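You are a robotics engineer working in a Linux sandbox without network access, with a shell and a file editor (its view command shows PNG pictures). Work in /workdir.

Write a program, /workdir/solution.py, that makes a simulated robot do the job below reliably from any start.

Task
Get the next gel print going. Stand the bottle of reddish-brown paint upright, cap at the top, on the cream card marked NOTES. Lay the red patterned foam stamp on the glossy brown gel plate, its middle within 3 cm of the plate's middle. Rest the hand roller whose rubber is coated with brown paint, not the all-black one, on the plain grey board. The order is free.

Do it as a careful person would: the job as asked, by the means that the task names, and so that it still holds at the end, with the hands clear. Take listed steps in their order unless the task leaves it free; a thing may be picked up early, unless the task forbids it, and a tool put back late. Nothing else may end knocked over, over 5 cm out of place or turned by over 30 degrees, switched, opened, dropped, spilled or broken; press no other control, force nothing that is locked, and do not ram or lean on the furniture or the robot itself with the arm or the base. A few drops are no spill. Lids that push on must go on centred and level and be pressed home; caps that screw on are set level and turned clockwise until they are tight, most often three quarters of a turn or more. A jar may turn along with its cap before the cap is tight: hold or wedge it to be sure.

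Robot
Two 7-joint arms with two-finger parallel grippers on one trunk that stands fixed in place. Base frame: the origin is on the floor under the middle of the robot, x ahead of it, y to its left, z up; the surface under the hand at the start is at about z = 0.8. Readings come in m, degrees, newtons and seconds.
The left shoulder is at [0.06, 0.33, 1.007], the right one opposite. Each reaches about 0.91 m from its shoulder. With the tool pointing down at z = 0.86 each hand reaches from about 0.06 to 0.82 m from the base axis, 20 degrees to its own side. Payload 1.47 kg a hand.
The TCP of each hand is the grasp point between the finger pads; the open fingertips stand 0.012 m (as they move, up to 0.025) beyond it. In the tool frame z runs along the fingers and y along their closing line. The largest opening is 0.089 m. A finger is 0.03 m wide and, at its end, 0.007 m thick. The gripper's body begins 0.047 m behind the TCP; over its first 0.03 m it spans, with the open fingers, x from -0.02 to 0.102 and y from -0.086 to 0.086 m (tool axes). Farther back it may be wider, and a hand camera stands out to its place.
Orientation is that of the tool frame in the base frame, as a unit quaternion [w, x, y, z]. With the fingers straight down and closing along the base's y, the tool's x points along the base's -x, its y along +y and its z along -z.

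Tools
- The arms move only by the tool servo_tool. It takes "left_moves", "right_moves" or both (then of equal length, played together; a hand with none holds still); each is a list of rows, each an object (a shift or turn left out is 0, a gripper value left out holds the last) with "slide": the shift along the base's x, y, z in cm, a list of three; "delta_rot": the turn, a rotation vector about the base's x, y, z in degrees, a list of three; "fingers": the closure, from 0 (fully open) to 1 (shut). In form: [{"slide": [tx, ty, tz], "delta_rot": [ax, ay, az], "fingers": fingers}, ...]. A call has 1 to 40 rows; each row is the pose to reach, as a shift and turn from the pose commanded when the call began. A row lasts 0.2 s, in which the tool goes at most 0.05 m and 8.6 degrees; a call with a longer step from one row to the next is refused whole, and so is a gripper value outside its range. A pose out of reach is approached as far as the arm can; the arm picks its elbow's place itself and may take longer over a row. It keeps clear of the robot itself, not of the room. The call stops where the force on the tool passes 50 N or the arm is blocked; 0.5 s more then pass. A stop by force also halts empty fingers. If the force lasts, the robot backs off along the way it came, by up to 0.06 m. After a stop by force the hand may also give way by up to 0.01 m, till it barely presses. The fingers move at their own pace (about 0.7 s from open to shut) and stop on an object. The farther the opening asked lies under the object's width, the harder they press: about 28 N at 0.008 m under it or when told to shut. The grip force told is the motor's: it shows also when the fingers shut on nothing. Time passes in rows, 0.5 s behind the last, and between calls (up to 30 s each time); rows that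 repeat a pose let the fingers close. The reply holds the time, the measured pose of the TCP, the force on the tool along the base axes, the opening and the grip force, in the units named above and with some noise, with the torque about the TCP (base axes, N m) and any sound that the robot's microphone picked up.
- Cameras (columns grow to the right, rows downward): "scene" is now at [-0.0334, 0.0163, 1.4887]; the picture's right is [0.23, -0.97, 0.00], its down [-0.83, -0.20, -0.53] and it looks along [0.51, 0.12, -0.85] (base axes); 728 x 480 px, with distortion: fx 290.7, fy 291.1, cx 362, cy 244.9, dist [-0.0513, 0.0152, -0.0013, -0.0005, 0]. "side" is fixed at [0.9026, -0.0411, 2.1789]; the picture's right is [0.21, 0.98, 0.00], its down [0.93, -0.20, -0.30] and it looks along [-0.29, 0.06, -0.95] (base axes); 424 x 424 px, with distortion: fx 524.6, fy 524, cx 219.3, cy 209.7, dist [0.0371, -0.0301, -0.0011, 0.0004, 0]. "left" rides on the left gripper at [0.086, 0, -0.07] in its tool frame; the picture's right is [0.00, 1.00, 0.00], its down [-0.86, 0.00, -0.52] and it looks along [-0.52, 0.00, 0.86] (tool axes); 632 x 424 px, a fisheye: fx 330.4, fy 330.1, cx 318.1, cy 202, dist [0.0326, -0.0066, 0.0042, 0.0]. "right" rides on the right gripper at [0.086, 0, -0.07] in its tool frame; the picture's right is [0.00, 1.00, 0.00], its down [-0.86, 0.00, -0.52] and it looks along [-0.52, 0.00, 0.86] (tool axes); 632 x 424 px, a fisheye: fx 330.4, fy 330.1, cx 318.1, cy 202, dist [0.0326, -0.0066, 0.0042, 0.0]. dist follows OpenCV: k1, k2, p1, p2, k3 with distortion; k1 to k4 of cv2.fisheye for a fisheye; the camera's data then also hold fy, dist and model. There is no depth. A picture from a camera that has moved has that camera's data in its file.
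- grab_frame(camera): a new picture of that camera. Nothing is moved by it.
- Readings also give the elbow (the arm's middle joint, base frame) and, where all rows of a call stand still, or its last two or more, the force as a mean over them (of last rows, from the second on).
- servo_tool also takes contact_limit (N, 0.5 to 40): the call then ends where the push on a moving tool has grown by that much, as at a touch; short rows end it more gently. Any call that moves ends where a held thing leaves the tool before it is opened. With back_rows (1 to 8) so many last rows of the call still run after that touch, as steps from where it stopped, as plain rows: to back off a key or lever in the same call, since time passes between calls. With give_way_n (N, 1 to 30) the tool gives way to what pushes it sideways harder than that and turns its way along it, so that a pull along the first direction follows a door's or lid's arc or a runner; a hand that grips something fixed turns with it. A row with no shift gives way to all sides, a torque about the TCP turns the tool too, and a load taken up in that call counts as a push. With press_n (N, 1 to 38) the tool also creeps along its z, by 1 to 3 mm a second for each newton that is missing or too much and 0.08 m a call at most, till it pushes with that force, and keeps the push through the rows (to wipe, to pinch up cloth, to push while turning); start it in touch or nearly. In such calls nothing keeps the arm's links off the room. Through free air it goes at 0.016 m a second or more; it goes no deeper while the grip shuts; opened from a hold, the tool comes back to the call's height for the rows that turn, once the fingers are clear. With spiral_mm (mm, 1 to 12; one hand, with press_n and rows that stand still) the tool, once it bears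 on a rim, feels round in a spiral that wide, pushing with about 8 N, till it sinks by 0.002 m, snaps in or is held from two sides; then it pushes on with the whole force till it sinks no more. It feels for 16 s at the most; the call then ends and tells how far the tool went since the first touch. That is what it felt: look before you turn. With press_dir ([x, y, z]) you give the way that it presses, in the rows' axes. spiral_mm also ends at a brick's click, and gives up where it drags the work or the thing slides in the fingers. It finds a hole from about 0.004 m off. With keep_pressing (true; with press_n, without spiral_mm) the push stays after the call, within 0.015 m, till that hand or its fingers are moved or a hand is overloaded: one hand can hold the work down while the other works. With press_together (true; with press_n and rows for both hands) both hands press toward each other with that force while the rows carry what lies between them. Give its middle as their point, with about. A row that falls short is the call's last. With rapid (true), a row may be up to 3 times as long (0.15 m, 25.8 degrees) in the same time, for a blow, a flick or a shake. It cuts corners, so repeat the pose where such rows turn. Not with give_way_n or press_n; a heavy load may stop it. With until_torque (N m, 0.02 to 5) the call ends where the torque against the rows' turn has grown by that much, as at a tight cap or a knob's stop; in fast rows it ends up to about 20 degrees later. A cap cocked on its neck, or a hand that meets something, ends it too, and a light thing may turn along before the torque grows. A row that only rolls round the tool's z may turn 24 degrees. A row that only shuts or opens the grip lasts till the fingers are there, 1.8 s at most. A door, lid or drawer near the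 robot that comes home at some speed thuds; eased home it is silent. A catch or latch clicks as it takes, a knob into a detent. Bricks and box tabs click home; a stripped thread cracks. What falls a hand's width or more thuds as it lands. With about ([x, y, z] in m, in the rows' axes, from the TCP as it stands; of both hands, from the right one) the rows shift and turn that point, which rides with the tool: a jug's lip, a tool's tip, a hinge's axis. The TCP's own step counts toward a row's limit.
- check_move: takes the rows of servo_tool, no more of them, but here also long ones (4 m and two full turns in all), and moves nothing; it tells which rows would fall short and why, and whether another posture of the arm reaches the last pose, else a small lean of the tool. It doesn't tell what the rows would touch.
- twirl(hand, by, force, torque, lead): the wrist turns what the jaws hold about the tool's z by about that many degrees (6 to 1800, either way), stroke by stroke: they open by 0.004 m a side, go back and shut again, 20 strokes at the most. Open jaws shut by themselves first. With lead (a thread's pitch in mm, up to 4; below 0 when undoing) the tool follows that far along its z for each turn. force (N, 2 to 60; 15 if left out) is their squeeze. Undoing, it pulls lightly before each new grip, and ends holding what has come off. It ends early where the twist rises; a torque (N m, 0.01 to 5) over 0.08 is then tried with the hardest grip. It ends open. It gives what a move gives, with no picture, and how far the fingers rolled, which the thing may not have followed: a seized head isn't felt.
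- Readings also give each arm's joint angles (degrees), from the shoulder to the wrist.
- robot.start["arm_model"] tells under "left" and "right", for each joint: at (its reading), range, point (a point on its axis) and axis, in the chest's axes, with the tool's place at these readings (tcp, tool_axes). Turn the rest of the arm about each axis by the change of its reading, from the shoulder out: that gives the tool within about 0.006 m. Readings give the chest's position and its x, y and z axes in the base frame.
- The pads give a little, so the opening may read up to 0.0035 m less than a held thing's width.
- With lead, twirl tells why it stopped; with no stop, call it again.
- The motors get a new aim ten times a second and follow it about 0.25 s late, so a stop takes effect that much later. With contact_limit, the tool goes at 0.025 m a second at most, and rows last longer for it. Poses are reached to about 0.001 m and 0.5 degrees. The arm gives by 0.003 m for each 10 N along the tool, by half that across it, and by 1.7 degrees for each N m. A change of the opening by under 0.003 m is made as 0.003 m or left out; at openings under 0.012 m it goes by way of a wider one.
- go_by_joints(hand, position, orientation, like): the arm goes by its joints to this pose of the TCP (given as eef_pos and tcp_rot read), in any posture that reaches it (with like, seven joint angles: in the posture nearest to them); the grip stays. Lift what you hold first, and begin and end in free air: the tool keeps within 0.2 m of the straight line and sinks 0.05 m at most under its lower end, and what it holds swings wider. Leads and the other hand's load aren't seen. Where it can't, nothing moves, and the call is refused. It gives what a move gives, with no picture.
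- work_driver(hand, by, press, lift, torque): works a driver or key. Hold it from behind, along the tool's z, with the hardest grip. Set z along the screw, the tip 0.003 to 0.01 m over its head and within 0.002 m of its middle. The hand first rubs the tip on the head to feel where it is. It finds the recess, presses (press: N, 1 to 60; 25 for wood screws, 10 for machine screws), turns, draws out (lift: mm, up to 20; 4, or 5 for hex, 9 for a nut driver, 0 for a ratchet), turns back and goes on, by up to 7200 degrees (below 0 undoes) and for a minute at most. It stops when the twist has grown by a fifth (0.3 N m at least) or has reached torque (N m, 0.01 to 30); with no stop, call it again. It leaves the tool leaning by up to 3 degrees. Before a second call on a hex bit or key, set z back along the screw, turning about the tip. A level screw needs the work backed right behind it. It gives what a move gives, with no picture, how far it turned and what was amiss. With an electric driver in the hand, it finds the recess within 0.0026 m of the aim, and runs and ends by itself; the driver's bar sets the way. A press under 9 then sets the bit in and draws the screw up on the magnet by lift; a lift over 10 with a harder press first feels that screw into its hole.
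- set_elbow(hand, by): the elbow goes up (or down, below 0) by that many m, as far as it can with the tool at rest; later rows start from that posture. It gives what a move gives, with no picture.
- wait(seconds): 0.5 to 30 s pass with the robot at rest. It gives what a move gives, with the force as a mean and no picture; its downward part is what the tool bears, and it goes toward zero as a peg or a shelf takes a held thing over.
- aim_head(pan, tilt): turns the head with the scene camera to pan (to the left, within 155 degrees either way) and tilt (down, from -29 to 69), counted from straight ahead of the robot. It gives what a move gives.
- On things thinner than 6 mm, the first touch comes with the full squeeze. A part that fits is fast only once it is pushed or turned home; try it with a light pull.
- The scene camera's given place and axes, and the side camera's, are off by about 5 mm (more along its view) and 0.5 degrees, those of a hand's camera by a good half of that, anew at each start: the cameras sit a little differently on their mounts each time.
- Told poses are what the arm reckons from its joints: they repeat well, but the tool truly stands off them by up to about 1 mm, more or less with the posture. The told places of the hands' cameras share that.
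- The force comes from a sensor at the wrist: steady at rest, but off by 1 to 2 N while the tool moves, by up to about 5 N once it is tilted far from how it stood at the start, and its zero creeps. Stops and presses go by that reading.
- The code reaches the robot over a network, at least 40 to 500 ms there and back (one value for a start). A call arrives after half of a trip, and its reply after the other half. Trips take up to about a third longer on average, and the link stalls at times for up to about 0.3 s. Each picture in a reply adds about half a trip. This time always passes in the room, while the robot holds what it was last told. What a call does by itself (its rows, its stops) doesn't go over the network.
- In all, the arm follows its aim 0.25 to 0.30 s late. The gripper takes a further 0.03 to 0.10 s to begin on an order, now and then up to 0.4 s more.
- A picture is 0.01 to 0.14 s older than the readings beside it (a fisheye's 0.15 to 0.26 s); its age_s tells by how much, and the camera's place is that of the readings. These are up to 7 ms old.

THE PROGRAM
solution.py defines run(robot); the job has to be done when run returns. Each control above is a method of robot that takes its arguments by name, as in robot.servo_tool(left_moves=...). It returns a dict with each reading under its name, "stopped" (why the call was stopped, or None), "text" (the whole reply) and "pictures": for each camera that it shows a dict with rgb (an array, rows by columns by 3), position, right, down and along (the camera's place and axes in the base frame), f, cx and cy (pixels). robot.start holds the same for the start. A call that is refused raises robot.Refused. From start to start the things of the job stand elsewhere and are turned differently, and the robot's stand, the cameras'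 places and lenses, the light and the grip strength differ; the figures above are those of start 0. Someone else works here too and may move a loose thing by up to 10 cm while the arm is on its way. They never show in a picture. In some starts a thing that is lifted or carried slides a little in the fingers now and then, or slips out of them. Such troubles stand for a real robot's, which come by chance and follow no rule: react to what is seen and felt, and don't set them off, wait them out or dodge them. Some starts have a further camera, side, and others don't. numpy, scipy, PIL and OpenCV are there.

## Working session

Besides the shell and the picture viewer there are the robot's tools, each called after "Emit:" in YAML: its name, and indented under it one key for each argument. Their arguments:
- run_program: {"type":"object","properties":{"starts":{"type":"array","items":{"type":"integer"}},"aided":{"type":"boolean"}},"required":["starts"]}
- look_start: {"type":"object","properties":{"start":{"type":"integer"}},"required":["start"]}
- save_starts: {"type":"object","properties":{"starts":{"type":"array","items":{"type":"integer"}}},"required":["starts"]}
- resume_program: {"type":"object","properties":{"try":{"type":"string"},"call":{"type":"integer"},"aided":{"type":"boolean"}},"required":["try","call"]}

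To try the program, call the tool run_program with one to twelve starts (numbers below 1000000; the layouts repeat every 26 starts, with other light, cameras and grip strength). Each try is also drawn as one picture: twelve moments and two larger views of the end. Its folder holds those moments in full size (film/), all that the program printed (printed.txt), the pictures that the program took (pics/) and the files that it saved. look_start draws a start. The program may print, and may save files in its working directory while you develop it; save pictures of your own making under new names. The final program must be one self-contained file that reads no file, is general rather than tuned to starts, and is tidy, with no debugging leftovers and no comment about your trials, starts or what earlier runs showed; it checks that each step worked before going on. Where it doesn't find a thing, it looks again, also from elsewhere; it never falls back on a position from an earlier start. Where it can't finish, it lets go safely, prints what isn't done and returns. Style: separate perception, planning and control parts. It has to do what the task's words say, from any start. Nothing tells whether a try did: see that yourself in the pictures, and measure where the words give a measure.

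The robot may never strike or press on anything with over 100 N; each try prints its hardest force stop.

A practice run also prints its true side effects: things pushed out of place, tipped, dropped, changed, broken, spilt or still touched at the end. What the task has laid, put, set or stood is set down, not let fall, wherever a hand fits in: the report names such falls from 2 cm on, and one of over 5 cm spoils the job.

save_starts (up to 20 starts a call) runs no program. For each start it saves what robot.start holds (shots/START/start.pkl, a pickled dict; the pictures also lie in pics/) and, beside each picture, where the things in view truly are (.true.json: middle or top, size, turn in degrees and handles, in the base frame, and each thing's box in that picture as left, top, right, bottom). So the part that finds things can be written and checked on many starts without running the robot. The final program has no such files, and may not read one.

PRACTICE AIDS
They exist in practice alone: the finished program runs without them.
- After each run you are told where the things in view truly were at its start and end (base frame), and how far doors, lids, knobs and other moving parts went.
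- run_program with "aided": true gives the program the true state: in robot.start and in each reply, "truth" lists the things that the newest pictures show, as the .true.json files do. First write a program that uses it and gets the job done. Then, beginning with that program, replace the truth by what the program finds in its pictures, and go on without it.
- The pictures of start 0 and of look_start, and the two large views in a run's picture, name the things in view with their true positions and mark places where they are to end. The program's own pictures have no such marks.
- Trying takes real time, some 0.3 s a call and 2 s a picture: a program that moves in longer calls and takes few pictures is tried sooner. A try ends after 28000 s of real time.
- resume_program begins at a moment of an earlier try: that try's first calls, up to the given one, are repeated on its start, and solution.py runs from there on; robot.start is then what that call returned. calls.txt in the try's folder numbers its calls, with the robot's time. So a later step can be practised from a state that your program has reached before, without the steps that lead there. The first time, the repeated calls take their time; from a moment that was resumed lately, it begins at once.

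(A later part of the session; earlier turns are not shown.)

Emit:
run_program:
  starts: [17,21,22,23]
  aided: true

```text
start 17: the program ran to its end; ended at 300 s after 165 calls; force stops 0; side effects: none; picture: runs/017_start17/film.png
truly, at the start (base frame, m): burnt sienna paint bottle middle [0.502, -0.06, 0.829], turned -90.0 degrees; chipboard journal card middle [0.651, 0.146, 0.801], turned 45.0 degrees; damask foam stamp middle [0.348, 0.51, 0.804], turned 111.0 degrees; gel plate face top [0.43, 0.15, 0.809], turned -90.0 degrees; sienna brayer middle [0.302, -0.051, 0.813], turned 96.0 degrees; greyboard cover middle [0.38, -0.399, 0.801], turned -146.0 degrees; burnt sienna paint bottle lid middle [0.43, -0.06, 0.829], turned to 0.0 degrees (shut 0.0, open 150.0); gel printing plate middle [0.43, 0.15, 0.804], turned -90.0 degrees; sienna brayer roller middle [0.223, -0.059, 0.816], turned to -2.5 degrees (shut 0.0, open 360.0); bottom tea-dyed page middle [0.66, -0.285, 0.8], its own corners [[0.517, -0.182, 0.8], [0.524, -0.398, 0.801], [0.803, -0.388, 0.8], [0.796, -0.172, 0.8]], 100% lying open; middle tea-dyed page middle [0.663, -0.289, 0.801], its own corners [[0.524, -0.18, 0.8], [0.523, -0.396, 0.801], [0.801, -0.398, 0.8], [0.803, -0.182, 0.801]], 100% lying open; top tea-dyed page middle [0.666, -0.293, 0.801], its own corners [[0.532, -0.178, 0.801], [0.521, -0.394, 0.801], [0.8, -0.408, 0.801], [0.811, -0.193, 0.801]], 100% lying open; small teal and brown print middle [0.743, 0.351, 0.8], its own corners [[0.66, 0.382, 0.8], [0.734, 0.263, 0.8], [0.826, 0.32, 0.801], [0.752, 0.439, 0.8]], 100% lying open; spare black brayer middle [0.618, -0.49, 0.813], turned -87.0 degrees
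truly, at the end (base frame, m): burnt sienna paint bottle middle [0.647, 0.122, 0.831], turned 19.0 degrees; chipboard journal card middle [0.651, 0.146, 0.801], turned 45.0 degrees; damask foam stamp middle [0.43, 0.146, 0.813], turned 0.0 degrees; gel plate face top [0.43, 0.15, 0.809], turned -90.0 degrees; sienna brayer middle [0.384, -0.407, 0.816], turned 34.0 degrees; greyboard cover middle [0.38, -0.399, 0.801], turned -146.0 degrees; sienna brayer roller middle [0.34, -0.341, 0.818], turned to -1.7 degrees (shut 0.0, open 360.0)
truly, parts that move: burnt sienna paint bottle lid turns from 0 (shut) to 150 (open) degrees: 0 at the start, 0 to 0 on the way, 0 at the end; sienna brayer roller turns from 0 (shut) to 360 (open) degrees: -2.5 at the start, -3 to -1.7 on the way, -1.7 at the end; spare black brayer roller turns from 0 (shut) to 360 (open) degrees: 0 at the start, 0 to 0 on the way, 0 at the end; lime green paint bottle lid turns from 0 (shut) to 150 (open) degrees: 0 at the start, 0 to 0 on the way, 0 at the end; pewter grey paint tube lid turns from 0 (shut) to 150 (open) degrees: -0 at the start, -0 to -0 on the way, -0 at the end
Setback with the stamp: SABOTAGE.
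Setback with the bottle: the left arm fell short of its aim.
While letting go: the left arm fell short of its aim.
Setback with the bottle: the left arm fell short of its aim.
While letting go: the left arm fell short of its aim.
Setback with the bottle: the left arm fell short of its aim.
While letting go: the left arm fell short of its aim.
Setback with the bottle: the left arm fell short of its aim.
While letting go: the left arm fell short of its aim.
Setback with the bottle: the left arm fell short of its aim.
While letting go: the left arm fell short of its aim.
Setback with the bottle: the left arm fell short of its aim.
While letting go: the left arm fell short of its aim.
Setback with the bottle: the left arm fell short of its aim.
While letting go: the left arm fell short of its aim.
Setback with the stamp: the left arm fell short of its aim.
While letting go: the left arm fell short of its aim.
Setback with the stamp: the left arm fell short of its aim.
While letting go: the left arm fell short of its aim.
Setback with the stamp: the left arm fell short of its aim.
While letting go: the left arm fell short of its aim.
Setback with the stamp: the left arm fell short of its aim.
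While letting go: the left arm fell short of its aim.
Setback with the stamp: the left arm fell short of its aim.
While letting go: the left arm fell short of its aim.
Not done: the red stamp is not on the middle of the gel plate; the paint bottle does not stand on the NOTES card.

start 21: the program ran to its end; ended at 474 s after 207 calls; force stops 0; side effects: none; picture: runs/017_start21/film.png
truly, at the start (base frame, m): burnt sienna paint bottle middle [0.602, -0.16, 0.829], turned -90.0 degrees; chipboard journal card middle [0.842, 0.047, 0.801], turned 6.0 degrees; damask foam stamp middle [0.362, 0.407, 0.804], turned -32.0 degrees; gel plate face top [0.53, 0.05, 0.809], turned -90.0 degrees; sienna brayer middle [0.407, -0.149, 0.813], turned -122.0 degrees; greyboard cover middle [0.401, -0.423, 0.801], turned 116.0 degrees; sienna brayer roller middle [0.475, -0.191, 0.816], turned to -2.5 degrees (shut 0.0, open 360.0); burnt sienna paint bottle lid middle [0.53, -0.16, 0.829], turned to 0.0 degrees (shut 0.0, open 150.0); gel printing plate middle [0.53, 0.05, 0.804], turned -90.0 degrees
truly, at the end (base frame, m): burnt sienna paint bottle middle [0.842, 0.047, 0.87], turned 104.0 degrees; chipboard journal card middle [0.842, 0.047, 0.801], turned 6.0 degrees; damask foam stamp middle [0.531, 0.048, 0.813], turned 0.0 degrees; gel plate face top [0.53, 0.05, 0.809], turned -90.0 degrees; sienna brayer middle [0.394, -0.427, 0.816], turned -64.0 degrees; greyboard cover middle [0.401, -0.423, 0.801], turned 116.0 degrees; sienna brayer roller middle [0.466, -0.392, 0.818], turned to -11.7 degrees (shut 0.0, open 360.0)
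truly, parts that move: sienna brayer roller turns from 0 (shut) to 360 (open) degrees: -2.5 at the start, -11.7 to -1.9 on the way, -11.7 at the end; burnt sienna paint bottle lid turns from 0 (shut) to 150 (open) degrees: 0 at the start, 0 to 0 on the way, -0 at the end; spare black brayer roller turns from 0 (shut) to 360 (open) degrees: 0 at the start, 0 to 0 on the way, 0 at the end; lime green paint bottle lid turns from 0 (shut) to 150 (open) degrees: 0 at the start, 0 to 0 on the way, 0 at the end; pewter grey paint tube lid turns from 0 (shut) to 150 (open) degrees: -0 at the start, -0 to -0 on the way, -0 at the end; turquoise paint tube lid turns from 0 (shut) to 150 (open) degrees: -0 at the start, -0 to -0 on the way, -0 at the end
Setback with the stamp: the left arm was stopped in row 14 (left hand): the held thing left the tool; the commanded pose is now the measured one.
Setback with the bottle: the left arm fell short of its aim.
Setback with the bottle: the left arm was stopped in row 7 (left hand): the held thing left the tool; the commanded pose is now the measured one.
Done: stamp, roller and bottle are in their places.

start 22: the program ran to its end; ended at 373 s after 181 calls; force stops 0; side effects: none; picture: runs/017_start22/film.png
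truly, at the start (base frame, m): burnt sienna paint bottle middle [0.502, -0.06, 0.829], turned -90.0 degrees; chipboard journal card middle [0.715, 0.135, 0.801], turned 71.0 degrees; damask foam stamp middle [0.431, 0.421, 0.804], turned -18.0 degrees; gel plate face top [0.43, 0.15, 0.809], turned -90.0 degrees; sienna brayer middle [0.27, -0.05, 0.813], turned -90.0 degrees; greyboard cover middle [0.409, -0.266, 0.801], turned 91.0 degrees; burnt sienna paint bottle lid middle [0.43, -0.06, 0.829], turned to 0.0 degrees (shut 0.0, open 150.0); sienna brayer roller middle [0.35, -0.05, 0.816], turned to -2.6 degrees (shut 0.0, open 360.0); gel printing plate middle [0.43, 0.15, 0.804], turned -90.0 degrees; bottom tea-dyed page middle [0.66, -0.285, 0.8], its own corners [[0.517, -0.182, 0.8], [0.524, -0.398, 0.801], [0.803, -0.388, 0.8], [0.796, -0.172, 0.8]], 100% lying open; middle tea-dyed page middle [0.663, -0.289, 0.801], its own corners [[0.524, -0.18, 0.8], [0.523, -0.396, 0.801], [0.801, -0.398, 0.8], [0.803, -0.182, 0.801]], 100% lying open; top tea-dyed page middle [0.666, -0.293, 0.801], its own corners [[0.532, -0.178, 0.801], [0.521, -0.394, 0.801], [0.8, -0.408, 0.801], [0.811, -0.193, 0.801]], 100% lying open
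truly, at the end (base frame, m): burnt sienna paint bottle middle [0.714, 0.136, 0.87], turned 150.0 degrees; chipboard journal card middle [0.715, 0.135, 0.801], turned 71.0 degrees; damask foam stamp middle [0.429, 0.153, 0.813], turned 0.0 degrees; gel plate face top [0.43, 0.15, 0.809], turned -90.0 degrees; sienna brayer middle [0.402, -0.267, 0.816], turned -89.0 degrees; greyboard cover middle [0.409, -0.266, 0.801], turned 91.0 degrees
truly, parts that move: burnt sienna paint bottle lid turns from 0 (shut) to 150 (open) degrees: 0 at the start, 0 to 0 on the way, -0 at the end; sienna brayer roller turns from 0 (shut) to 360 (open) degrees: -2.6 at the start, -3.5 to -1.3 on the way, -3.5 at the end; spare black brayer roller turns from 0 (shut) to 360 (open) degrees: 0 at the start, 0 to 0 on the way, 0 at the end; lime green paint bottle lid turns from 0 (shut) to 150 (open) degrees: 0 at the start, 0 to 0 on the way, 0 at the end; pewter grey paint tube lid turns from 0 (shut) to 150 (open) degrees: -0 at the start, -0 to -0 on the way, -0 at the end; turquoise paint tube lid turns from 0 (shut) to 150 (open) degrees: -0 at the start, -0 to -0 on the way, -0 at the end
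Setback with the stamp: SABOTAGE.
Setback with the stamp: the second finger did not get down beside the stamp.
Setback with the bottle: SABOTAGE.
Done: stamp, roller and bottle are in their places.

start 23: the program ran to its end; ended at 511 s after 217 calls; force stops 0; side effects: journal card was pushed out of place; picture: runs/017_start23/film.png
truly, at the start (base frame, m): burnt sienna paint bottle middle [0.603, -0.06, 0.829], turned -90.0 degrees; chipboard journal card middle [0.778, 0.158, 0.801], turned -82.0 degrees; damask foam stamp middle [0.405, 0.371, 0.804], turned -128.0 degrees; gel plate face top [0.53, 0.15, 0.809], turned -90.0 degrees; sienna brayer middle [0.37, -0.05, 0.813], turned -90.0 degrees; greyboard cover middle [0.401, -0.286, 0.801], turned 106.0 degrees; burnt sienna paint bottle lid middle [0.53, -0.06, 0.829], turned to 0.0 degrees (shut 0.0, open 150.0); sienna brayer roller middle [0.45, -0.05, 0.816], turned to -2.6 degrees (shut 0.0, open 360.0); gel printing plate middle [0.53, 0.15, 0.804], turned -90.0 degrees; bottom tea-dyed page middle [0.76, -0.285, 0.8], its own corners [[0.617, -0.182, 0.8], [0.624, -0.398, 0.801], [0.903, -0.388, 0.8], [0.896, -0.172, 0.8]], 100% lying open; middle tea-dyed page middle [0.763, -0.289, 0.801], its own corners [[0.624, -0.18, 0.8], [0.623, -0.396, 0.801], [0.902, -0.398, 0.8], [0.903, -0.182, 0.801]], 100% lying open; top tea-dyed page middle [0.766, -0.293, 0.801], its own corners [[0.632, -0.178, 0.801], [0.621, -0.394, 0.801], [0.9, -0.408, 0.801], [0.911, -0.192, 0.801]], 100% lying open
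truly, at the end (base frame, m): burnt sienna paint bottle middle [0.783, 0.161, 0.868], turned 158.0 degrees; chipboard journal card middle [0.79, 0.261, 0.801], turned -81.0 degrees; damask foam stamp middle [0.529, 0.151, 0.813], turned 180.0 degrees; gel plate face top [0.53, 0.15, 0.809], turned -90.0 degrees; sienna brayer middle [0.392, -0.288, 0.816], turned -74.0 degrees; greyboard cover middle [0.401, -0.286, 0.801], turned 106.0 degrees
truly, parts that move: burnt sienna paint bottle lid turns from 0 (shut) to 150 (open) degrees: 0 at the start, 0 to 0 on the way, -0 at the end; sienna brayer roller turns from 0 (shut) to 360 (open) degrees: -2.6 at the start, -3.8 to -2.3 on the way, -3.8 at the end; spare black brayer roller turns from 0 (shut) to 360 (open) degrees: 0 at the start, 0 to 0 on the way, 0 at the end; heat tool switch slides from 0 (shut) to 9 (open) mm: 0 at the start, 0 to 0 on the way, 0 at the end; lime green paint bottle lid turns from 0 (shut) to 150 (open) degrees: 0 at the start, 0 to 0 on the way, 0 at the end; pewter grey paint tube lid turns from 0 (shut) to 150 (open) degrees: -0 at the start, -0 to -0 on the way, -0 at the end
Setback with the stamp: SABOTAGE.
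Setback with the bottle: SABOTAGE.
Setback with the bottle: the right arm was stopped in row 25 (right hand): the held thing left the tool; the commanded pose is now the measured one.
Done: stamp, roller and bottle are in their places.
```

```bash
cd /workdir; wc -l src/*.py; cat src/a_head.py src/b_perc.py
```

```text
  197 src/a_head.py
  364 src/b_perc.py
  251 src/c_plan.py
  205 src/d_ctrl.py
  221 src/e_job.py
 1238 total
"""Set up a gel print: foam stamp onto the gel plate, brown roller onto the grey board,
paint bottle upright onto the NOTES card.

Parts: geometry and models, perception, planning, control, and the job that joins them.
Lengths are in metres, angles in degrees, and places in the robot's base frame.
"""
import copy
import itertools
import math
from contextlib import contextmanager, suppress
from dataclasses import dataclass, replace

import cv2
import numpy as np
from scipy.optimize import minimize
from scipy.spatial.transform import Rotation

# ======================================================================================
# Geometry and models
# ======================================================================================

X, Y, Z = np.eye(3)
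TABLE_Z = 0.8
WORK_AREA = (0.15, 1.05, -0.80, 0.85)   # x from, x to, y from, y to


def unit(v):
    return v / (np.linalg.norm(v, axis=-1, keepdims=True) + 1e-12)


def turn(axis, degrees):
    return Rotation.from_rotvec(np.asarray(axis, float) * math.radians(degrees)).as_matrix()


def bearing(v):
    return math.degrees(math.atan2(v[1], v[0]))


def heading_vector(degrees):
    return turn(Z, degrees) @ X


def wrap(degrees, period=360.0):
    return (degrees + period / 2) % period - period / 2


def flat_distance(a, b):
    return math.hypot(a[0] - b[0], a[1] - b[1])


def box_distance(excess):
    """Signed distance from a box, given how far points lie beyond its faces along each axis."""
    return np.linalg.norm(np.maximum(excess, 0), axis=-1) + np.minimum(excess.max(-1), 0)


@dataclass(frozen=True, eq=False)
class Pose:
    """A place and three axes (the columns of `axes`)."""
    at: np.ndarray
    axes: np.ndarray

    def __matmul__(self, other):
        return Pose(self.apply(other.at), self.axes @ other.axes)

    def apply(self, points):
        return np.asarray(points, float) @ self.axes.T + self.at

    def inverse(self):
        return Pose(-self.axes.T @ self.at, self.axes.T)

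    def shifted(self, shift):
        return Pose(self.at + shift, self.axes)

    def at_height(self, z):
        return self.shifted((z - self.at[2]) * Z)

    def angle_to(self, other):
        return math.degrees(Rotation.from_matrix(other.axes @ self.axes.T).magnitude())

    @property
    def heading(self):
        return bearing(self.axes[:, 0])


@dataclass(frozen=True)
class Sheet:
    """The top face of a flat thing, long along x."""
    colour: str
    length: float
    width: float

    def corners(self):
        return np.array([[1, 1, 0], [-1, 1, 0], [-1, -1, 0], [1, -1, 0]]) * [self.length / 2, self.width / 2, 0]

    def skin(self, eye):
        steps = np.linspace(-0.42, 0.42, 9)
        return np.array([[a * self.length, b * self.width, 0] for a in steps for b in steps])

    def beyond_edges(self, points):
        return abs(points[..., :2]) - [self.length / 2, self.width / 2]

    def distance(self, points):
        return box_distance(np.column_stack([self.beyond_edges(points), points[:, 2]]))


@dataclass(frozen=True)
class Rod:
    """A round part that lies along x, or along y at x = `across_at`."""
    colour: str
    start: float
    end: float
    start_radius: float
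    end_radius: float
    across_at: float = None

    def frame(self):
        return Pose(np.zeros(3), np.eye(3)) if self.across_at is None else Pose(self.across_at * X, turn(Z, 90))

    def _points(self, shares, angles):
        share, angle = (grid.ravel() for grid in np.meshgrid(shares, angles))
        radius = self.start_radius + share * (self.end_radius - self.start_radius)
        along = self.start + share * (self.end - self.start)
        return self.frame().apply(np.stack([along, radius * np.cos(angle), radius * np.sin(angle)], -1))

    def corners(self):
        return self._points([0, 1], np.radians(np.arange(0, 360, 10)))

    def skin(self, eye):
        """Points on the side that faces the eye."""
        _, y, z = self.frame().inverse().apply(eye)
        return self._points(np.linspace(0.1, 0.9, 9), math.atan2(z, y) + np.radians([-45, -25, 0, 25, 45]))

    def distance(self, points):
        x, y, z = self.frame().inverse().apply(points).T
        return box_distance(np.column_stack([np.maximum(self.start - x, x - self.end),
                                             np.hypot(y, z) - max(self.start_radius, self.end_radius)]))


@dataclass(frozen=True)
class Model:
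    """What a thing looks like, and how it rests on the table."""
    name: str
    parts: tuple
    rest_height: float      # of its origin over the table
    period: float           # the least turn about the vertical after which it looks the same
    outline: tuple = ()     # the parts whose outline is fitted, where these are not `parts`
    pitch: float = 0.0      # of its x over the level
    slant: float = 0.0      # off the vertical, from which it is seen best

    def corners(self):
        return np.concatenate([part.corners() for part in self.parts])


BOTTLE_RADIUS, BOTTLE_LENGTH = 0.029, 0.144
STAMP = Model("stamp", (Sheet("red", 0.1155, 0.087),), 0.008, 180)
PLATE = Model("plate", (Sheet("brown", 0.252, 0.201),), 0.009, 180)
BOARD = Model("board", (Sheet("grey", 0.2085, 0.147),), 0.002, 180)
CARD = Model("card", (Sheet("cream", 0.127, 0.076),), 0.002, 360)
ROLLER = Model("roller", (Rod("black", -0.087, 0.016, 0.0105, 0.008),
                          Rod("brown", -0.052, 0.052, 0.016, 0.016, across_at=0.073)), 0.014, 360, pitch=2.0)
BOTTLE = Model("bottle", (Rod("labelled", -0.072, 0.0, BOTTLE_RADIUS, BOTTLE_RADIUS),
                          Rod("brown", 0.0, 0.046, BOTTLE_RADIUS, BOTTLE_RADIUS),
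                          Rod("black", 0.046, 0.072, BOTTLE_RADIUS, BOTTLE_RADIUS)), BOTTLE_RADIUS, 360,
               outline=(Rod("dark", -0.070, 0.071, 0.027, 0.027),))    # its glossy rim mirrors the room
UPRIGHT_BOTTLE = replace(BOTTLE, rest_height=BOTTLE_LENGTH / 2, period=0, pitch=90.0, slant=60.0)
BOTTLE_CAP = Model("cap", (Rod("black", 0.069, 0.072, 0.0275, 0.0),), BOTTLE_RADIUS, 360)
STAMP_ON_PLATE = replace(STAMP, rest_height=STAMP.rest_height + PLATE.rest_height)


def resting(model, x, y, heading):
    return Pose(np.array([x, y, TABLE_Z + model.rest_height]), turn(Z, heading) @ turn(Y, -model.pitch))


# The gripper, in the tool frame.
FULL_OPENING = 0.089
HAND_CAMERA = np.array([0.086, 0.0, -0.07])
HAND_CAMERA_TILT = 31.2


def fingertip_reach(opening):
    """How far the fingertips stand beyond the TCP; their linkage pushes them out as they close."""
    link, spread = 0.055, 0.0355
    return 0.012 + math.sqrt(link ** 2 - (spread - (FULL_OPENING - opening) / 2) ** 2) - math.sqrt(link ** 2 - spread ** 2)


def hand_blocks(opening):
    """The hand as convex blocks: fingers, their linkages, palm, body and camera."""
    inner, tip = opening / 2, fingertip_reach(opening)
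    finger = [(inner, tip), (inner + 0.007, tip), (inner + 0.012, tip - 0.025), (inner + 0.021, -0.03), (inner, -0.03)]
    linkage = [(inner, -0.025), (inner + 0.021, -0.025), (inner + 0.04, -0.05), (0.02, -0.06)]
    blocks = [[(x, side * y, z) for x in (-0.015, 0, 0.015) for y, z in profile]
              for side in (-1, 1) for profile in (finger, linkage)]
    boxes = [((-0.02, 0.02), (-0.055, -0.02, 0.02, 0.055), (-0.047, -0.06)),
             ((-0.04, 0.04), (-0.055, 0.055), (-0.085, -0.2)),
             ((0.05, 0.075, 0.102), (-0.025, 0, 0.025), (-0.047, -0.1))]
    return [np.array(block) for block in blocks + [list(itertools.product(*box)) for box in boxes]]

# ======================================================================================
# Perception
# ======================================================================================

UNSEEN = -1000.0    # the pixel of a point outside a camera's field


def above(value, level, softness):
    return np.clip(0.5 + (value - level) / (2 * softness), 0, 1)


def colour_maps(rgb):
    """How well each pixel (0 to 1) fits each colour of the models. The bare wood in the
    picture is the reference for its colour cast and exposure."""
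    red, green, blue = cv2.split(cv2.GaussianBlur(rgb.astype(np.float32), (0, 0), 0.7) + 2)
    warm, cool = np.log(red / green), np.log(blue / green)
    wood = (abs(warm - 0.2) < 0.11) & (abs(cool + 0.36) < 0.16) & (green > 70) & (red < 250)
    wood_warm, wood_cool, wood_green = 0.19, -0.33, 150.0
    if wood.mean() > 0.03:
        wood_warm, wood_cool, wood_green = (float(np.median(m[wood])) for m in (warm, cool, green))
    light = green / wood_green
    paler = (cool - warm) - (wood_cool - wood_warm)
    # Zero for wood and for white alike, so that a sheen on a glossy thing changes it little.
    ruddy = warm + 0.55 * cool - float(np.clip(wood_warm + 0.55 * wood_cool, -0.04, 0.05))
    bluish = cool - float(np.clip(wood_cool + 0.33, -0.06, 0.08))
    maps = {
        "red": above(bluish, -0.16, 0.07) * above(ruddy, 0.14, 0.07) * above(1.1, light, 0.2),
        "brown": above(ruddy, 0.12, 0.06) * above(-0.15 * ruddy + 0.05, bluish, 0.05) * above(1.0, light, 0.2),
        "black": above(0.36, red / (1.2 * wood_green), 0.10) * above(0.27, ruddy, 0.08),
        "grey": above(paler, 0.15, 0.07) * above(0.46, paler, 0.07) * above(light, 0.45, 0.1) * above(1.35, light, 0.15),
        "light": green,
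    }
    maps["dark"] = np.minimum(maps["brown"] + maps["black"], 1)
    maps["labelled"] = np.minimum(maps["dark"] + 0.6 * above(paler, 0.15, 0.07), 1)
    return {name: m.astype(np.float32) for name, m in maps.items()}


class View:
    """One picture with its camera and its colour maps. The map "open" tells which pixels count.
    `mount_error` is how far the camera truly sits from its told place, along its own axes."""

    def __init__(self, picture, mount_error=(0, 0, 0)):
        self.picture = picture
        self.axes = np.array([picture["right"], picture["down"], picture["along"]], float)
        self.eye = np.asarray(picture["position"], float) + np.asarray(mount_error) @ self.axes
        self.maps = colour_maps(np.asarray(picture["rgb"])[..., :3])
        self.maps["open"] = np.pad(np.ones_like(self.maps["light"])[2:-2, 2:-2], 2)

    def project(self, points):
        x, y, z = np.moveaxis((np.asarray(points, float) - self.eye) @ self.axes.T, -1, 0)
        k = list(self.picture.get("dist", [])) + [0.0] * 5
        if self.picture.get("model") == "fisheye":
            radius = np.hypot(x, y) + 1e-12
            angle = np.arctan2(radius, z)
            scale = angle * np.polyval([k[3], k[2], k[1], k[0], 1], angle ** 2) / radius
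            u, v, valid = x * scale, y * scale, angle < 1.5
        else:
            a, b = x / np.maximum(z, 1e-6), y / np.maximum(z, 1e-6)
            r2 = np.minimum(a * a + b * b, 4.0)
            scale = np.polyval([k[4], k[1], k[0], 1], r2)
            u = a * scale + 2 * k[2] * a * b + k[3] * (r2 + 2 * a * a)
            v = b * scale + 2 * k[3] * a * b + k[2] * (r2 + 2 * b * b)
            valid = r2 < 4.0
        pixels = np.stack([u * self.picture["f"] + self.picture["cx"],
                           v * self.picture.get("fy", self.picture["f"]) + self.picture["cy"]], -1)
        return np.where(valid[..., None], pixels, UNSEEN).astype(np.float32)

    def without(self, blocks):
        """This view less the pixels that are covered by `blocks`, which are convex sets of points."""
        hidden = np.zeros(self.maps["light"].shape, np.uint8)
        for pixels in map(self.project, blocks):
            if pixels.min() > UNSEEN:
                cv2.fillConvexPoly(hidden, cv2.convexHull(pixels.round().astype(np.int32)), 1)
        hidden = cv2.dilate(hidden, cv2.getStructuringElement(cv2.MORPH_ELLIPSE, (19, 19)))
        view = copy.copy(self)
        view.maps = dict(self.maps, open=self.maps["open"] * (1 - hidden))
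        return view

    def sample(self, names, points):
        """The named maps at points in space (an array of rows, or of rows and columns)."""
        pixels = self.project(points)
        grid = pixels[None] if pixels.ndim == 2 else pixels
        return [cv2.remap(self.maps[name], grid, None, cv2.INTER_LINEAR).reshape(pixels.shape[:-1]) for name in names]

    def pixel_size(self, point):
        return float(np.linalg.norm(point - self.eye)) / self.picture["f"]


@dataclass(frozen=True, eq=False)
class Sighting:
    model: Model
    pose: Pose
    quality: float
    depth: float = 0.0      # how much farther away it seemed than it is

    def overhang(self, points):
        """How far the farthest of these points lies outside a flat thing's edges, seen from above."""
        return float(self.model.parts[0].beyond_edges(self.pose.inverse().apply(points)).max())

    def outward(self, point):
        """The direction in which a flat thing's edge faces, of the edge that is nearest to the point."""
        local = self.pose.inverse().apply(point)
        axis = self.model.parts[0].beyond_edges(local).argmax()
        return self.pose.axes[:, axis] * math.copysign(1, local[axis])

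    def gap(self, points):
        local = self.pose.inverse().apply(points)
        return min(float(part.distance(local).min()) for part in self.model.parts)

    def blocks(self):
        return [self.pose.apply(part.corners()) for part in self.model.parts]


def level_grid(area, step, z):
    xs, ys = np.arange(area[0], area[1], step), np.arange(area[2], area[3], step)
    return np.stack([*np.meshgrid(xs, ys), np.full((len(ys), len(xs)), z)], -1)


def area_round(point, reach):
    return point[0] - reach, point[0] + reach, point[1] - reach, point[1] + reach


def best_peaks(scores, headings, grid, count, spacing):
    """The highest, well separated entries of a stack of score maps, as (x, y, heading)."""
    best, which = scores.max(0), scores.argmax(0)
    peaks = []
    for _ in range(count):
        index = np.unravel_index(best.argmax(), best.shape)
        if best[index] < 0.2:
            break
        peaks.append((*grid[index][:2], headings[which[index]]))
        best[np.linalg.norm(grid - grid[index], axis=-1) < spacing] = 0
    return peaks


def rough_places(view, model, area, step=0.004):
    """Slides the model's footprint over the table: its colours inside, others round it."""
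    headings = np.arange(0, model.period, 6) if model.period else [0]
    scores = 0
    for part in model.parts:
        corners = resting(model, 0, 0, 0).apply(part.corners())
        grid = level_grid(area, step, corners[:, 2].mean())
        colour, free = view.sample((part.colour, "open"), grid)
        half = int(np.linalg.norm(corners[:, :2], axis=1).max() / step) + 6
        layers = []
        for heading in headings:
            spots = (corners @ turn(Z, heading).T)[:, :2] / step + half
            inside = np.zeros((2 * half + 1,) * 2, np.uint8)
            cv2.fillConvexPoly(inside, cv2.convexHull((spots * 16).astype(np.int32)), 1, shift=4)
            ring = cv2.dilate(inside, cv2.getStructuringElement(cv2.MORPH_ELLIPSE, (9, 9))) - inside
            kernel = (inside / inside.sum() - 0.8 * ring / ring.sum()).astype(np.float32)
            layers.append(cv2.filter2D(colour * free, -1, kernel, borderType=cv2.BORDER_CONSTANT))
        scores = scores + np.array(layers) / len(model.parts)
    return [resting(model, *peak) for peak in best_peaks(scores, headings, grid, 3, 0.04)]


def outline_points(part, pose, eye, spacing=0.003):
    """Points on a part's outline as the eye sees it (in the thing's frame), and the outward
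    directions there (in the base frame)."""
    corners = part.corners()
    rays = pose.apply(corners) - eye
    sight = unit(rays.mean(0))
    side = unit(np.cross(sight, X if abs(sight[0]) < 0.8 else Y))
    flat = rays @ np.array([side, np.cross(sight, side)]).T / np.maximum(rays @ sight, 1e-3)[:, None]
    ring = corners[cv2.convexHull(flat.astype(np.float32), returnPoints=False).ravel()]
    edges = np.roll(ring, -1, 0) - ring
    lengths = np.linalg.norm(edges, axis=1)
    marks = np.arange(spacing / 2, lengths.sum(), spacing)
    edge = np.searchsorted(np.cumsum(lengths), marks)
    points = ring[edge] + unit(edges[edge]) * (marks - (np.cumsum(lengths) - lengths)[edge])[:, None]
    placed = pose.apply(points)
    normals = unit(np.cross(edges[edge] @ pose.axes.T, placed - eye))
    outward = np.sign(np.sum(normals * (placed - eye - rays.mean(0)), axis=1))
    return points, normals * outward[:, None]


def edge_offsets(view, model, pose, reach):
    """Looks outward from the model's outline, up to `reach`, for where its colour ends. Gives
    the points in view, their directions, the distances to that edge and the edge's contrast."""
    found = []
    reach = max(reach, 3 * view.pixel_size(pose.at))
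    steps = np.linspace(-1.5 * reach, 1.5 * reach, 37)
    for part in model.outline or model.parts:
        points, normals = outline_points(part, pose, view.eye)
        lines = pose.apply(points)[:, None] + steps[None, :, None] * normals[:, None]
        colour, free = view.sample((part.colour, "open"), lines)
        taps = np.array([[1, 1, 1, 1, 1, 1, 0, -1, -1, -1, -1, -1, -1]], np.float32) / 6
        drop = cv2.filter2D(colour, -1, taps)[:, 6:-6]
        places = steps[6:-6]
        peak = (drop * (1 - 0.3 * (places / reach) ** 2)).argmax(1)
        contrast = drop[np.arange(len(peak)), peak]
        near = np.maximum(drop - 0.6 * contrast[:, None], 0) * (abs(np.arange(len(places)) - peak[:, None]) <= 4)
        offsets = near @ places / (near.sum(1) + 1e-9)
        seen = free[:, 12:-12].min(1) > 0.99
        found.append((points[seen], normals[seen], offsets[seen], contrast[seen]))
    return [np.concatenate(column) for column in zip(*found)]


def slide_on_table(pose, change):
    return Pose(pose.at + [change[0], change[1], 0], turn(Z, math.degrees(change[2] / 0.05)) @ pose.axes)


def match_quality(view, model, pose):
    """0 to 1: how well the picture bears out both the outline and every part's colour."""
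    points, _, offsets, contrast = edge_offsets(view, model, pose, 0.005)
    whole = sum(len(outline_points(part, pose, view.eye)[0]) for part in model.outline or model.parts)
    tolerance = 0.002 + view.pixel_size(pose.at)
    edges = np.sum((abs(offsets) < tolerance) & (contrast > 0.3)) / max(len(points), 0.7 * whole)
    fills = []
    for part in model.parts:
        colour, free = view.sample((part.colour, "open"), pose.apply(part.skin(pose.inverse().apply(view.eye))))
        fills.append(float(colour @ free) / max(float(free.sum()), 0.4 * len(free)))
    return float(edges * min(1.0, min(fills) / 0.6))


def fit_outline(view, model, pose, moved=slide_on_table, slack=0.015):
    """Brings the model's outline onto the edges in the view. `moved(pose, change)` spans the three
    ways in which the thing is free to move, each scaled like a length. As the camera's place is
    known only roughly, the thing may also seem nearer or farther than it is, by up to `slack`."""
    depth, seeming = 0.0, pose
    for reach in (0.018, 0.012, 0.008, 0.005, 0.003, 0.002):
        points, normals, offsets, contrast = edge_offsets(view, model, seeming, reach)
        shifts = [(moved(pose, 1e-4 * way).apply(points) - pose.apply(points)) / 1e-4 for way in np.eye(3)]
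        slopes = np.stack([np.sum(shift * normals, 1) for shift in (*shifts, unit(pose.at - view.eye))], 1)
        damping = np.diag([0.05, 0.05, 0.05, 0.15 if slack and reach < 0.015 else 1e6])
        change = np.zeros(4)
        for scale in (reach, reach / 2, reach / 3):
            weighted = slopes.T * np.clip(contrast - 0.2, 0, 0.5) / (1 + ((offsets - slopes @ change) / scale) ** 2)
            change = np.linalg.solve(weighted @ slopes + damping, weighted @ offsets - damping[3] * depth)
        pose, depth = moved(pose, change), float(np.clip(depth + change[3], -slack, slack))
        seeming = pose.shifted(depth * unit(pose.at - view.eye))
    return Sighting(model, pose, match_quality(view, model, seeming), depth)


def best_of(sightings):
    return max(filter(None, sightings), key=lambda sighting: sighting.quality, default=None)


def find_shape(view, model, area, guess=None):
    starts = rough_places(view, model, area) + ([guess] if guess else [])
    return best_of(fit_outline(view, model, start) for start in starts)


# The card is as pale as the mat under it, so it is found by its word. The strokes are in
# millimetres from the word's middle.
WORD_ON_CARD = np.array([0.0, 0.0209, 0.0])
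WORD_STROKES = (
    [(-26.7, -5), (-26.7, 5), (-18.6, -5), (-18.6, 5)],
    [(-10.2 + 4.5 * math.cos(a), 4.9 * math.sin(a)) for a in np.radians(np.arange(0, 361, 30))],
    [(-3.0, 4.8), (5.4, 4.8)], [(1.2, 4.8), (1.2, -5)],
    [(16.0, 4.8), (8.7, 4.8), (8.7, -4.8), (16.2, -4.8)], [(8.7, 0.1), (15.5, 0.1)],
    [(26.4, 3.2), (25.2, 4.6), (23.0, 5.0), (20.8, 4.5), (19.8, 2.8), (20.6, 1.1), (25.8, -0.8),
     (26.8, -2.6), (25.7, -4.4), (23.2, -5.0), (20.6, -4.5), (19.4, -3.0)],
)


def word_pattern(blur, step):
    """Points over the word and its margin (in the word's frame), and the lightness expected there."""
    fine = 0.0002
    points = level_grid((-0.036, 0.036, -0.0105, 0.0105), fine, 0.0)
    paper = np.ones(points.shape[:2], np.uint8)
    strokes = [((np.array(stroke) / 1000 - points[0, 0, :2]) / fine).round().astype(np.int32) for stroke in WORD_STROKES]
    cv2.polylines(paper, strokes, False, 0, thickness=round(0.0019 / fine))
    paper = cv2.GaussianBlur(paper.astype(np.float32), (0, 0), blur / fine)
    every = round(step / fine)
    return points[::every, ::every], paper[::every, ::every]


def rough_words(view, area, step=0.0016):
    """Correlates the word, at every turn, with a top view of the area."""
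    grid = level_grid(area, step, TABLE_Z + CARD.rest_height)
    light, free = view.sample(("light", "open"), grid)
    light = cv2.GaussianBlur(light, (0, 0), 0.6) - 180
    points, paper = word_pattern(0.0014, step)
    headings, half = np.arange(0, 360, 6), int(0.038 / step)
    scores = []
    for heading in headings:
        axes = turn(Z, heading)[:2, :2]
        placing = np.column_stack([axes, axes @ points[0, 0, :2] / step + half])
        window, pattern = (cv2.warpAffine(m, placing, (2 * half + 1,) * 2) for m in (np.ones_like(paper), paper))
        pattern = pattern - window * pattern.sum() / window.sum()
        mean, square = (cv2.filter2D(m, -1, window / window.sum()) for m in (light, light * light))
        spread = np.sqrt((np.maximum(square - mean * mean, 0) + 25) * window.sum())
        scores.append(cv2.filter2D(light, -1, pattern / np.linalg.norm(pattern)) / spread * (mean > -70) * free)
    return best_peaks(np.array(scores), headings, grid, 8, 0.02)


def find_card(view, area):
    sightings = []
    for x, y, heading in rough_words(view, area):
        start = resting(CARD, x, y, heading)
        points, paper = word_pattern(0.0003 + 0.8 * view.pixel_size(start.at), 0.0008)
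        paper = unit((paper - paper.mean()).ravel())

        def mismatch(change):
            light, free = view.sample(("light", "open"), slide_on_table(start, change).apply(points))
            return -float(unit((light - light.mean()).ravel()) @ paper) * float(free.mean())

        def refined(flip):
            first = np.array([0, 0, math.radians(flip) * 0.05])
            return minimize(mismatch, first, method="Nelder-Mead",
                            options={"initial_simplex": first + 0.0015 * np.eye(4, 3), "xatol": 1e-4, "fatol": 1e-3})

        best = min(refined(0), refined(180), key=lambda result: result.fun)
        word = slide_on_table(start, best.x)
        sightings.append(Sighting(CARD, word.shifted(-word.axes @ WORD_ON_CARD), -best.fun))
    return best_of(sightings)


LEAST_QUALITY = {"stamp": 0.5, "plate": 0.4, "board": 0.45, "roller": 0.45, "bottle": 0.35, "card": 0.88}


def with_plate_under(view, stamp, plate):
    """The stamp as it must lie if it reaches over the plate: flat on it, or leaning on its edge."""
    middle_out = plate.overhang(stamp.pose.at)
    if middle_out < 0:
        return find_shape(view, STAMP_ON_PLATE, area_round(stamp.pose.at, 0.12))
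    corners = stamp.pose.apply(STAMP.corners())
    rim = np.linspace(corners, np.roll(corners, 1, 0), 10).reshape(-1, 3)
    if min(map(plate.overhang, rim)) > -0.002:
        return stamp
    end_out = plate.overhang(corners)
    lean = turn(np.cross(Z, plate.outward(stamp.pose.at)), math.degrees(PLATE.rest_height / end_out))
    rise = PLATE.rest_height * (1 - middle_out / end_out)
    return Sighting(STAMP_ON_PLATE, Pose(stamp.pose.at + rise * Z, lean @ stamp.pose.axes), stamp.quality)


def find(view, model, area, known):
    """The thing within the area, or None. `known` holds the latest sightings by name."""
    earlier = known.get(model.name)
    if model in (PLATE, BOARD):
        view = view.without([block for thing in (STAMP, ROLLER, BOTTLE) if thing.name in known
                             for block in known[thing.name].blocks()])
    if model is CARD:
        best = find_card(view, area)
    else:
        best = best_of(find_shape(view, variant, area, earlier.pose if earlier and earlier.model is variant else None)
                       for variant in ((BOTTLE, UPRIGHT_BOTTLE) if model is BOTTLE else (model,)))
    if best and model is STAMP and PLATE.name in known:
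        best = with_plate_under(view, best, known[PLATE.name])
    return best if best and best.quality >= LEAST_QUALITY[model.name] else None


def mount_error(views, sightings):
    """How far a camera sits from its told place, from two looks at one thing from different sides."""
    def effect(view, sighting):
        ray = sighting.pose.at - view.eye
        return (view.axes.T - np.outer(ray / ray[2], view.axes[:, 2]))[:2]

    first, second = map(effect, views, sightings)
    slopes, apart = first - second, (sightings[1].pose.at - sightings[0].pose.at)[:2]
    error = np.linalg.solve(slopes.T @ slopes + 0.05 * np.eye(3), slopes.T @ apart)
    return np.array([error[0], error[1], -np.mean([sighting.depth for sighting in sightings])])


def find_held_bottle(view, tool, held):
    """Where the bottle sits in the tool frame, by its cap in the hand's own camera, or None. It may
    have slid along the pads since it sat at `held`."""
    def slide_on_pads(pose, change):
        return pose.shifted(tool.axes @ [change[0], 0, change[1]])

    best = best_of(fit_outline(view, BOTTLE_CAP, slide_on_pads(tool @ held, slide), slide_on_pads, slack=0)
                   for slide in itertools.product((0, -0.018, 0.012), (0, 0.018)))
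    return tool.inverse() @ best.pose if best.quality >= 0.2 else None
```

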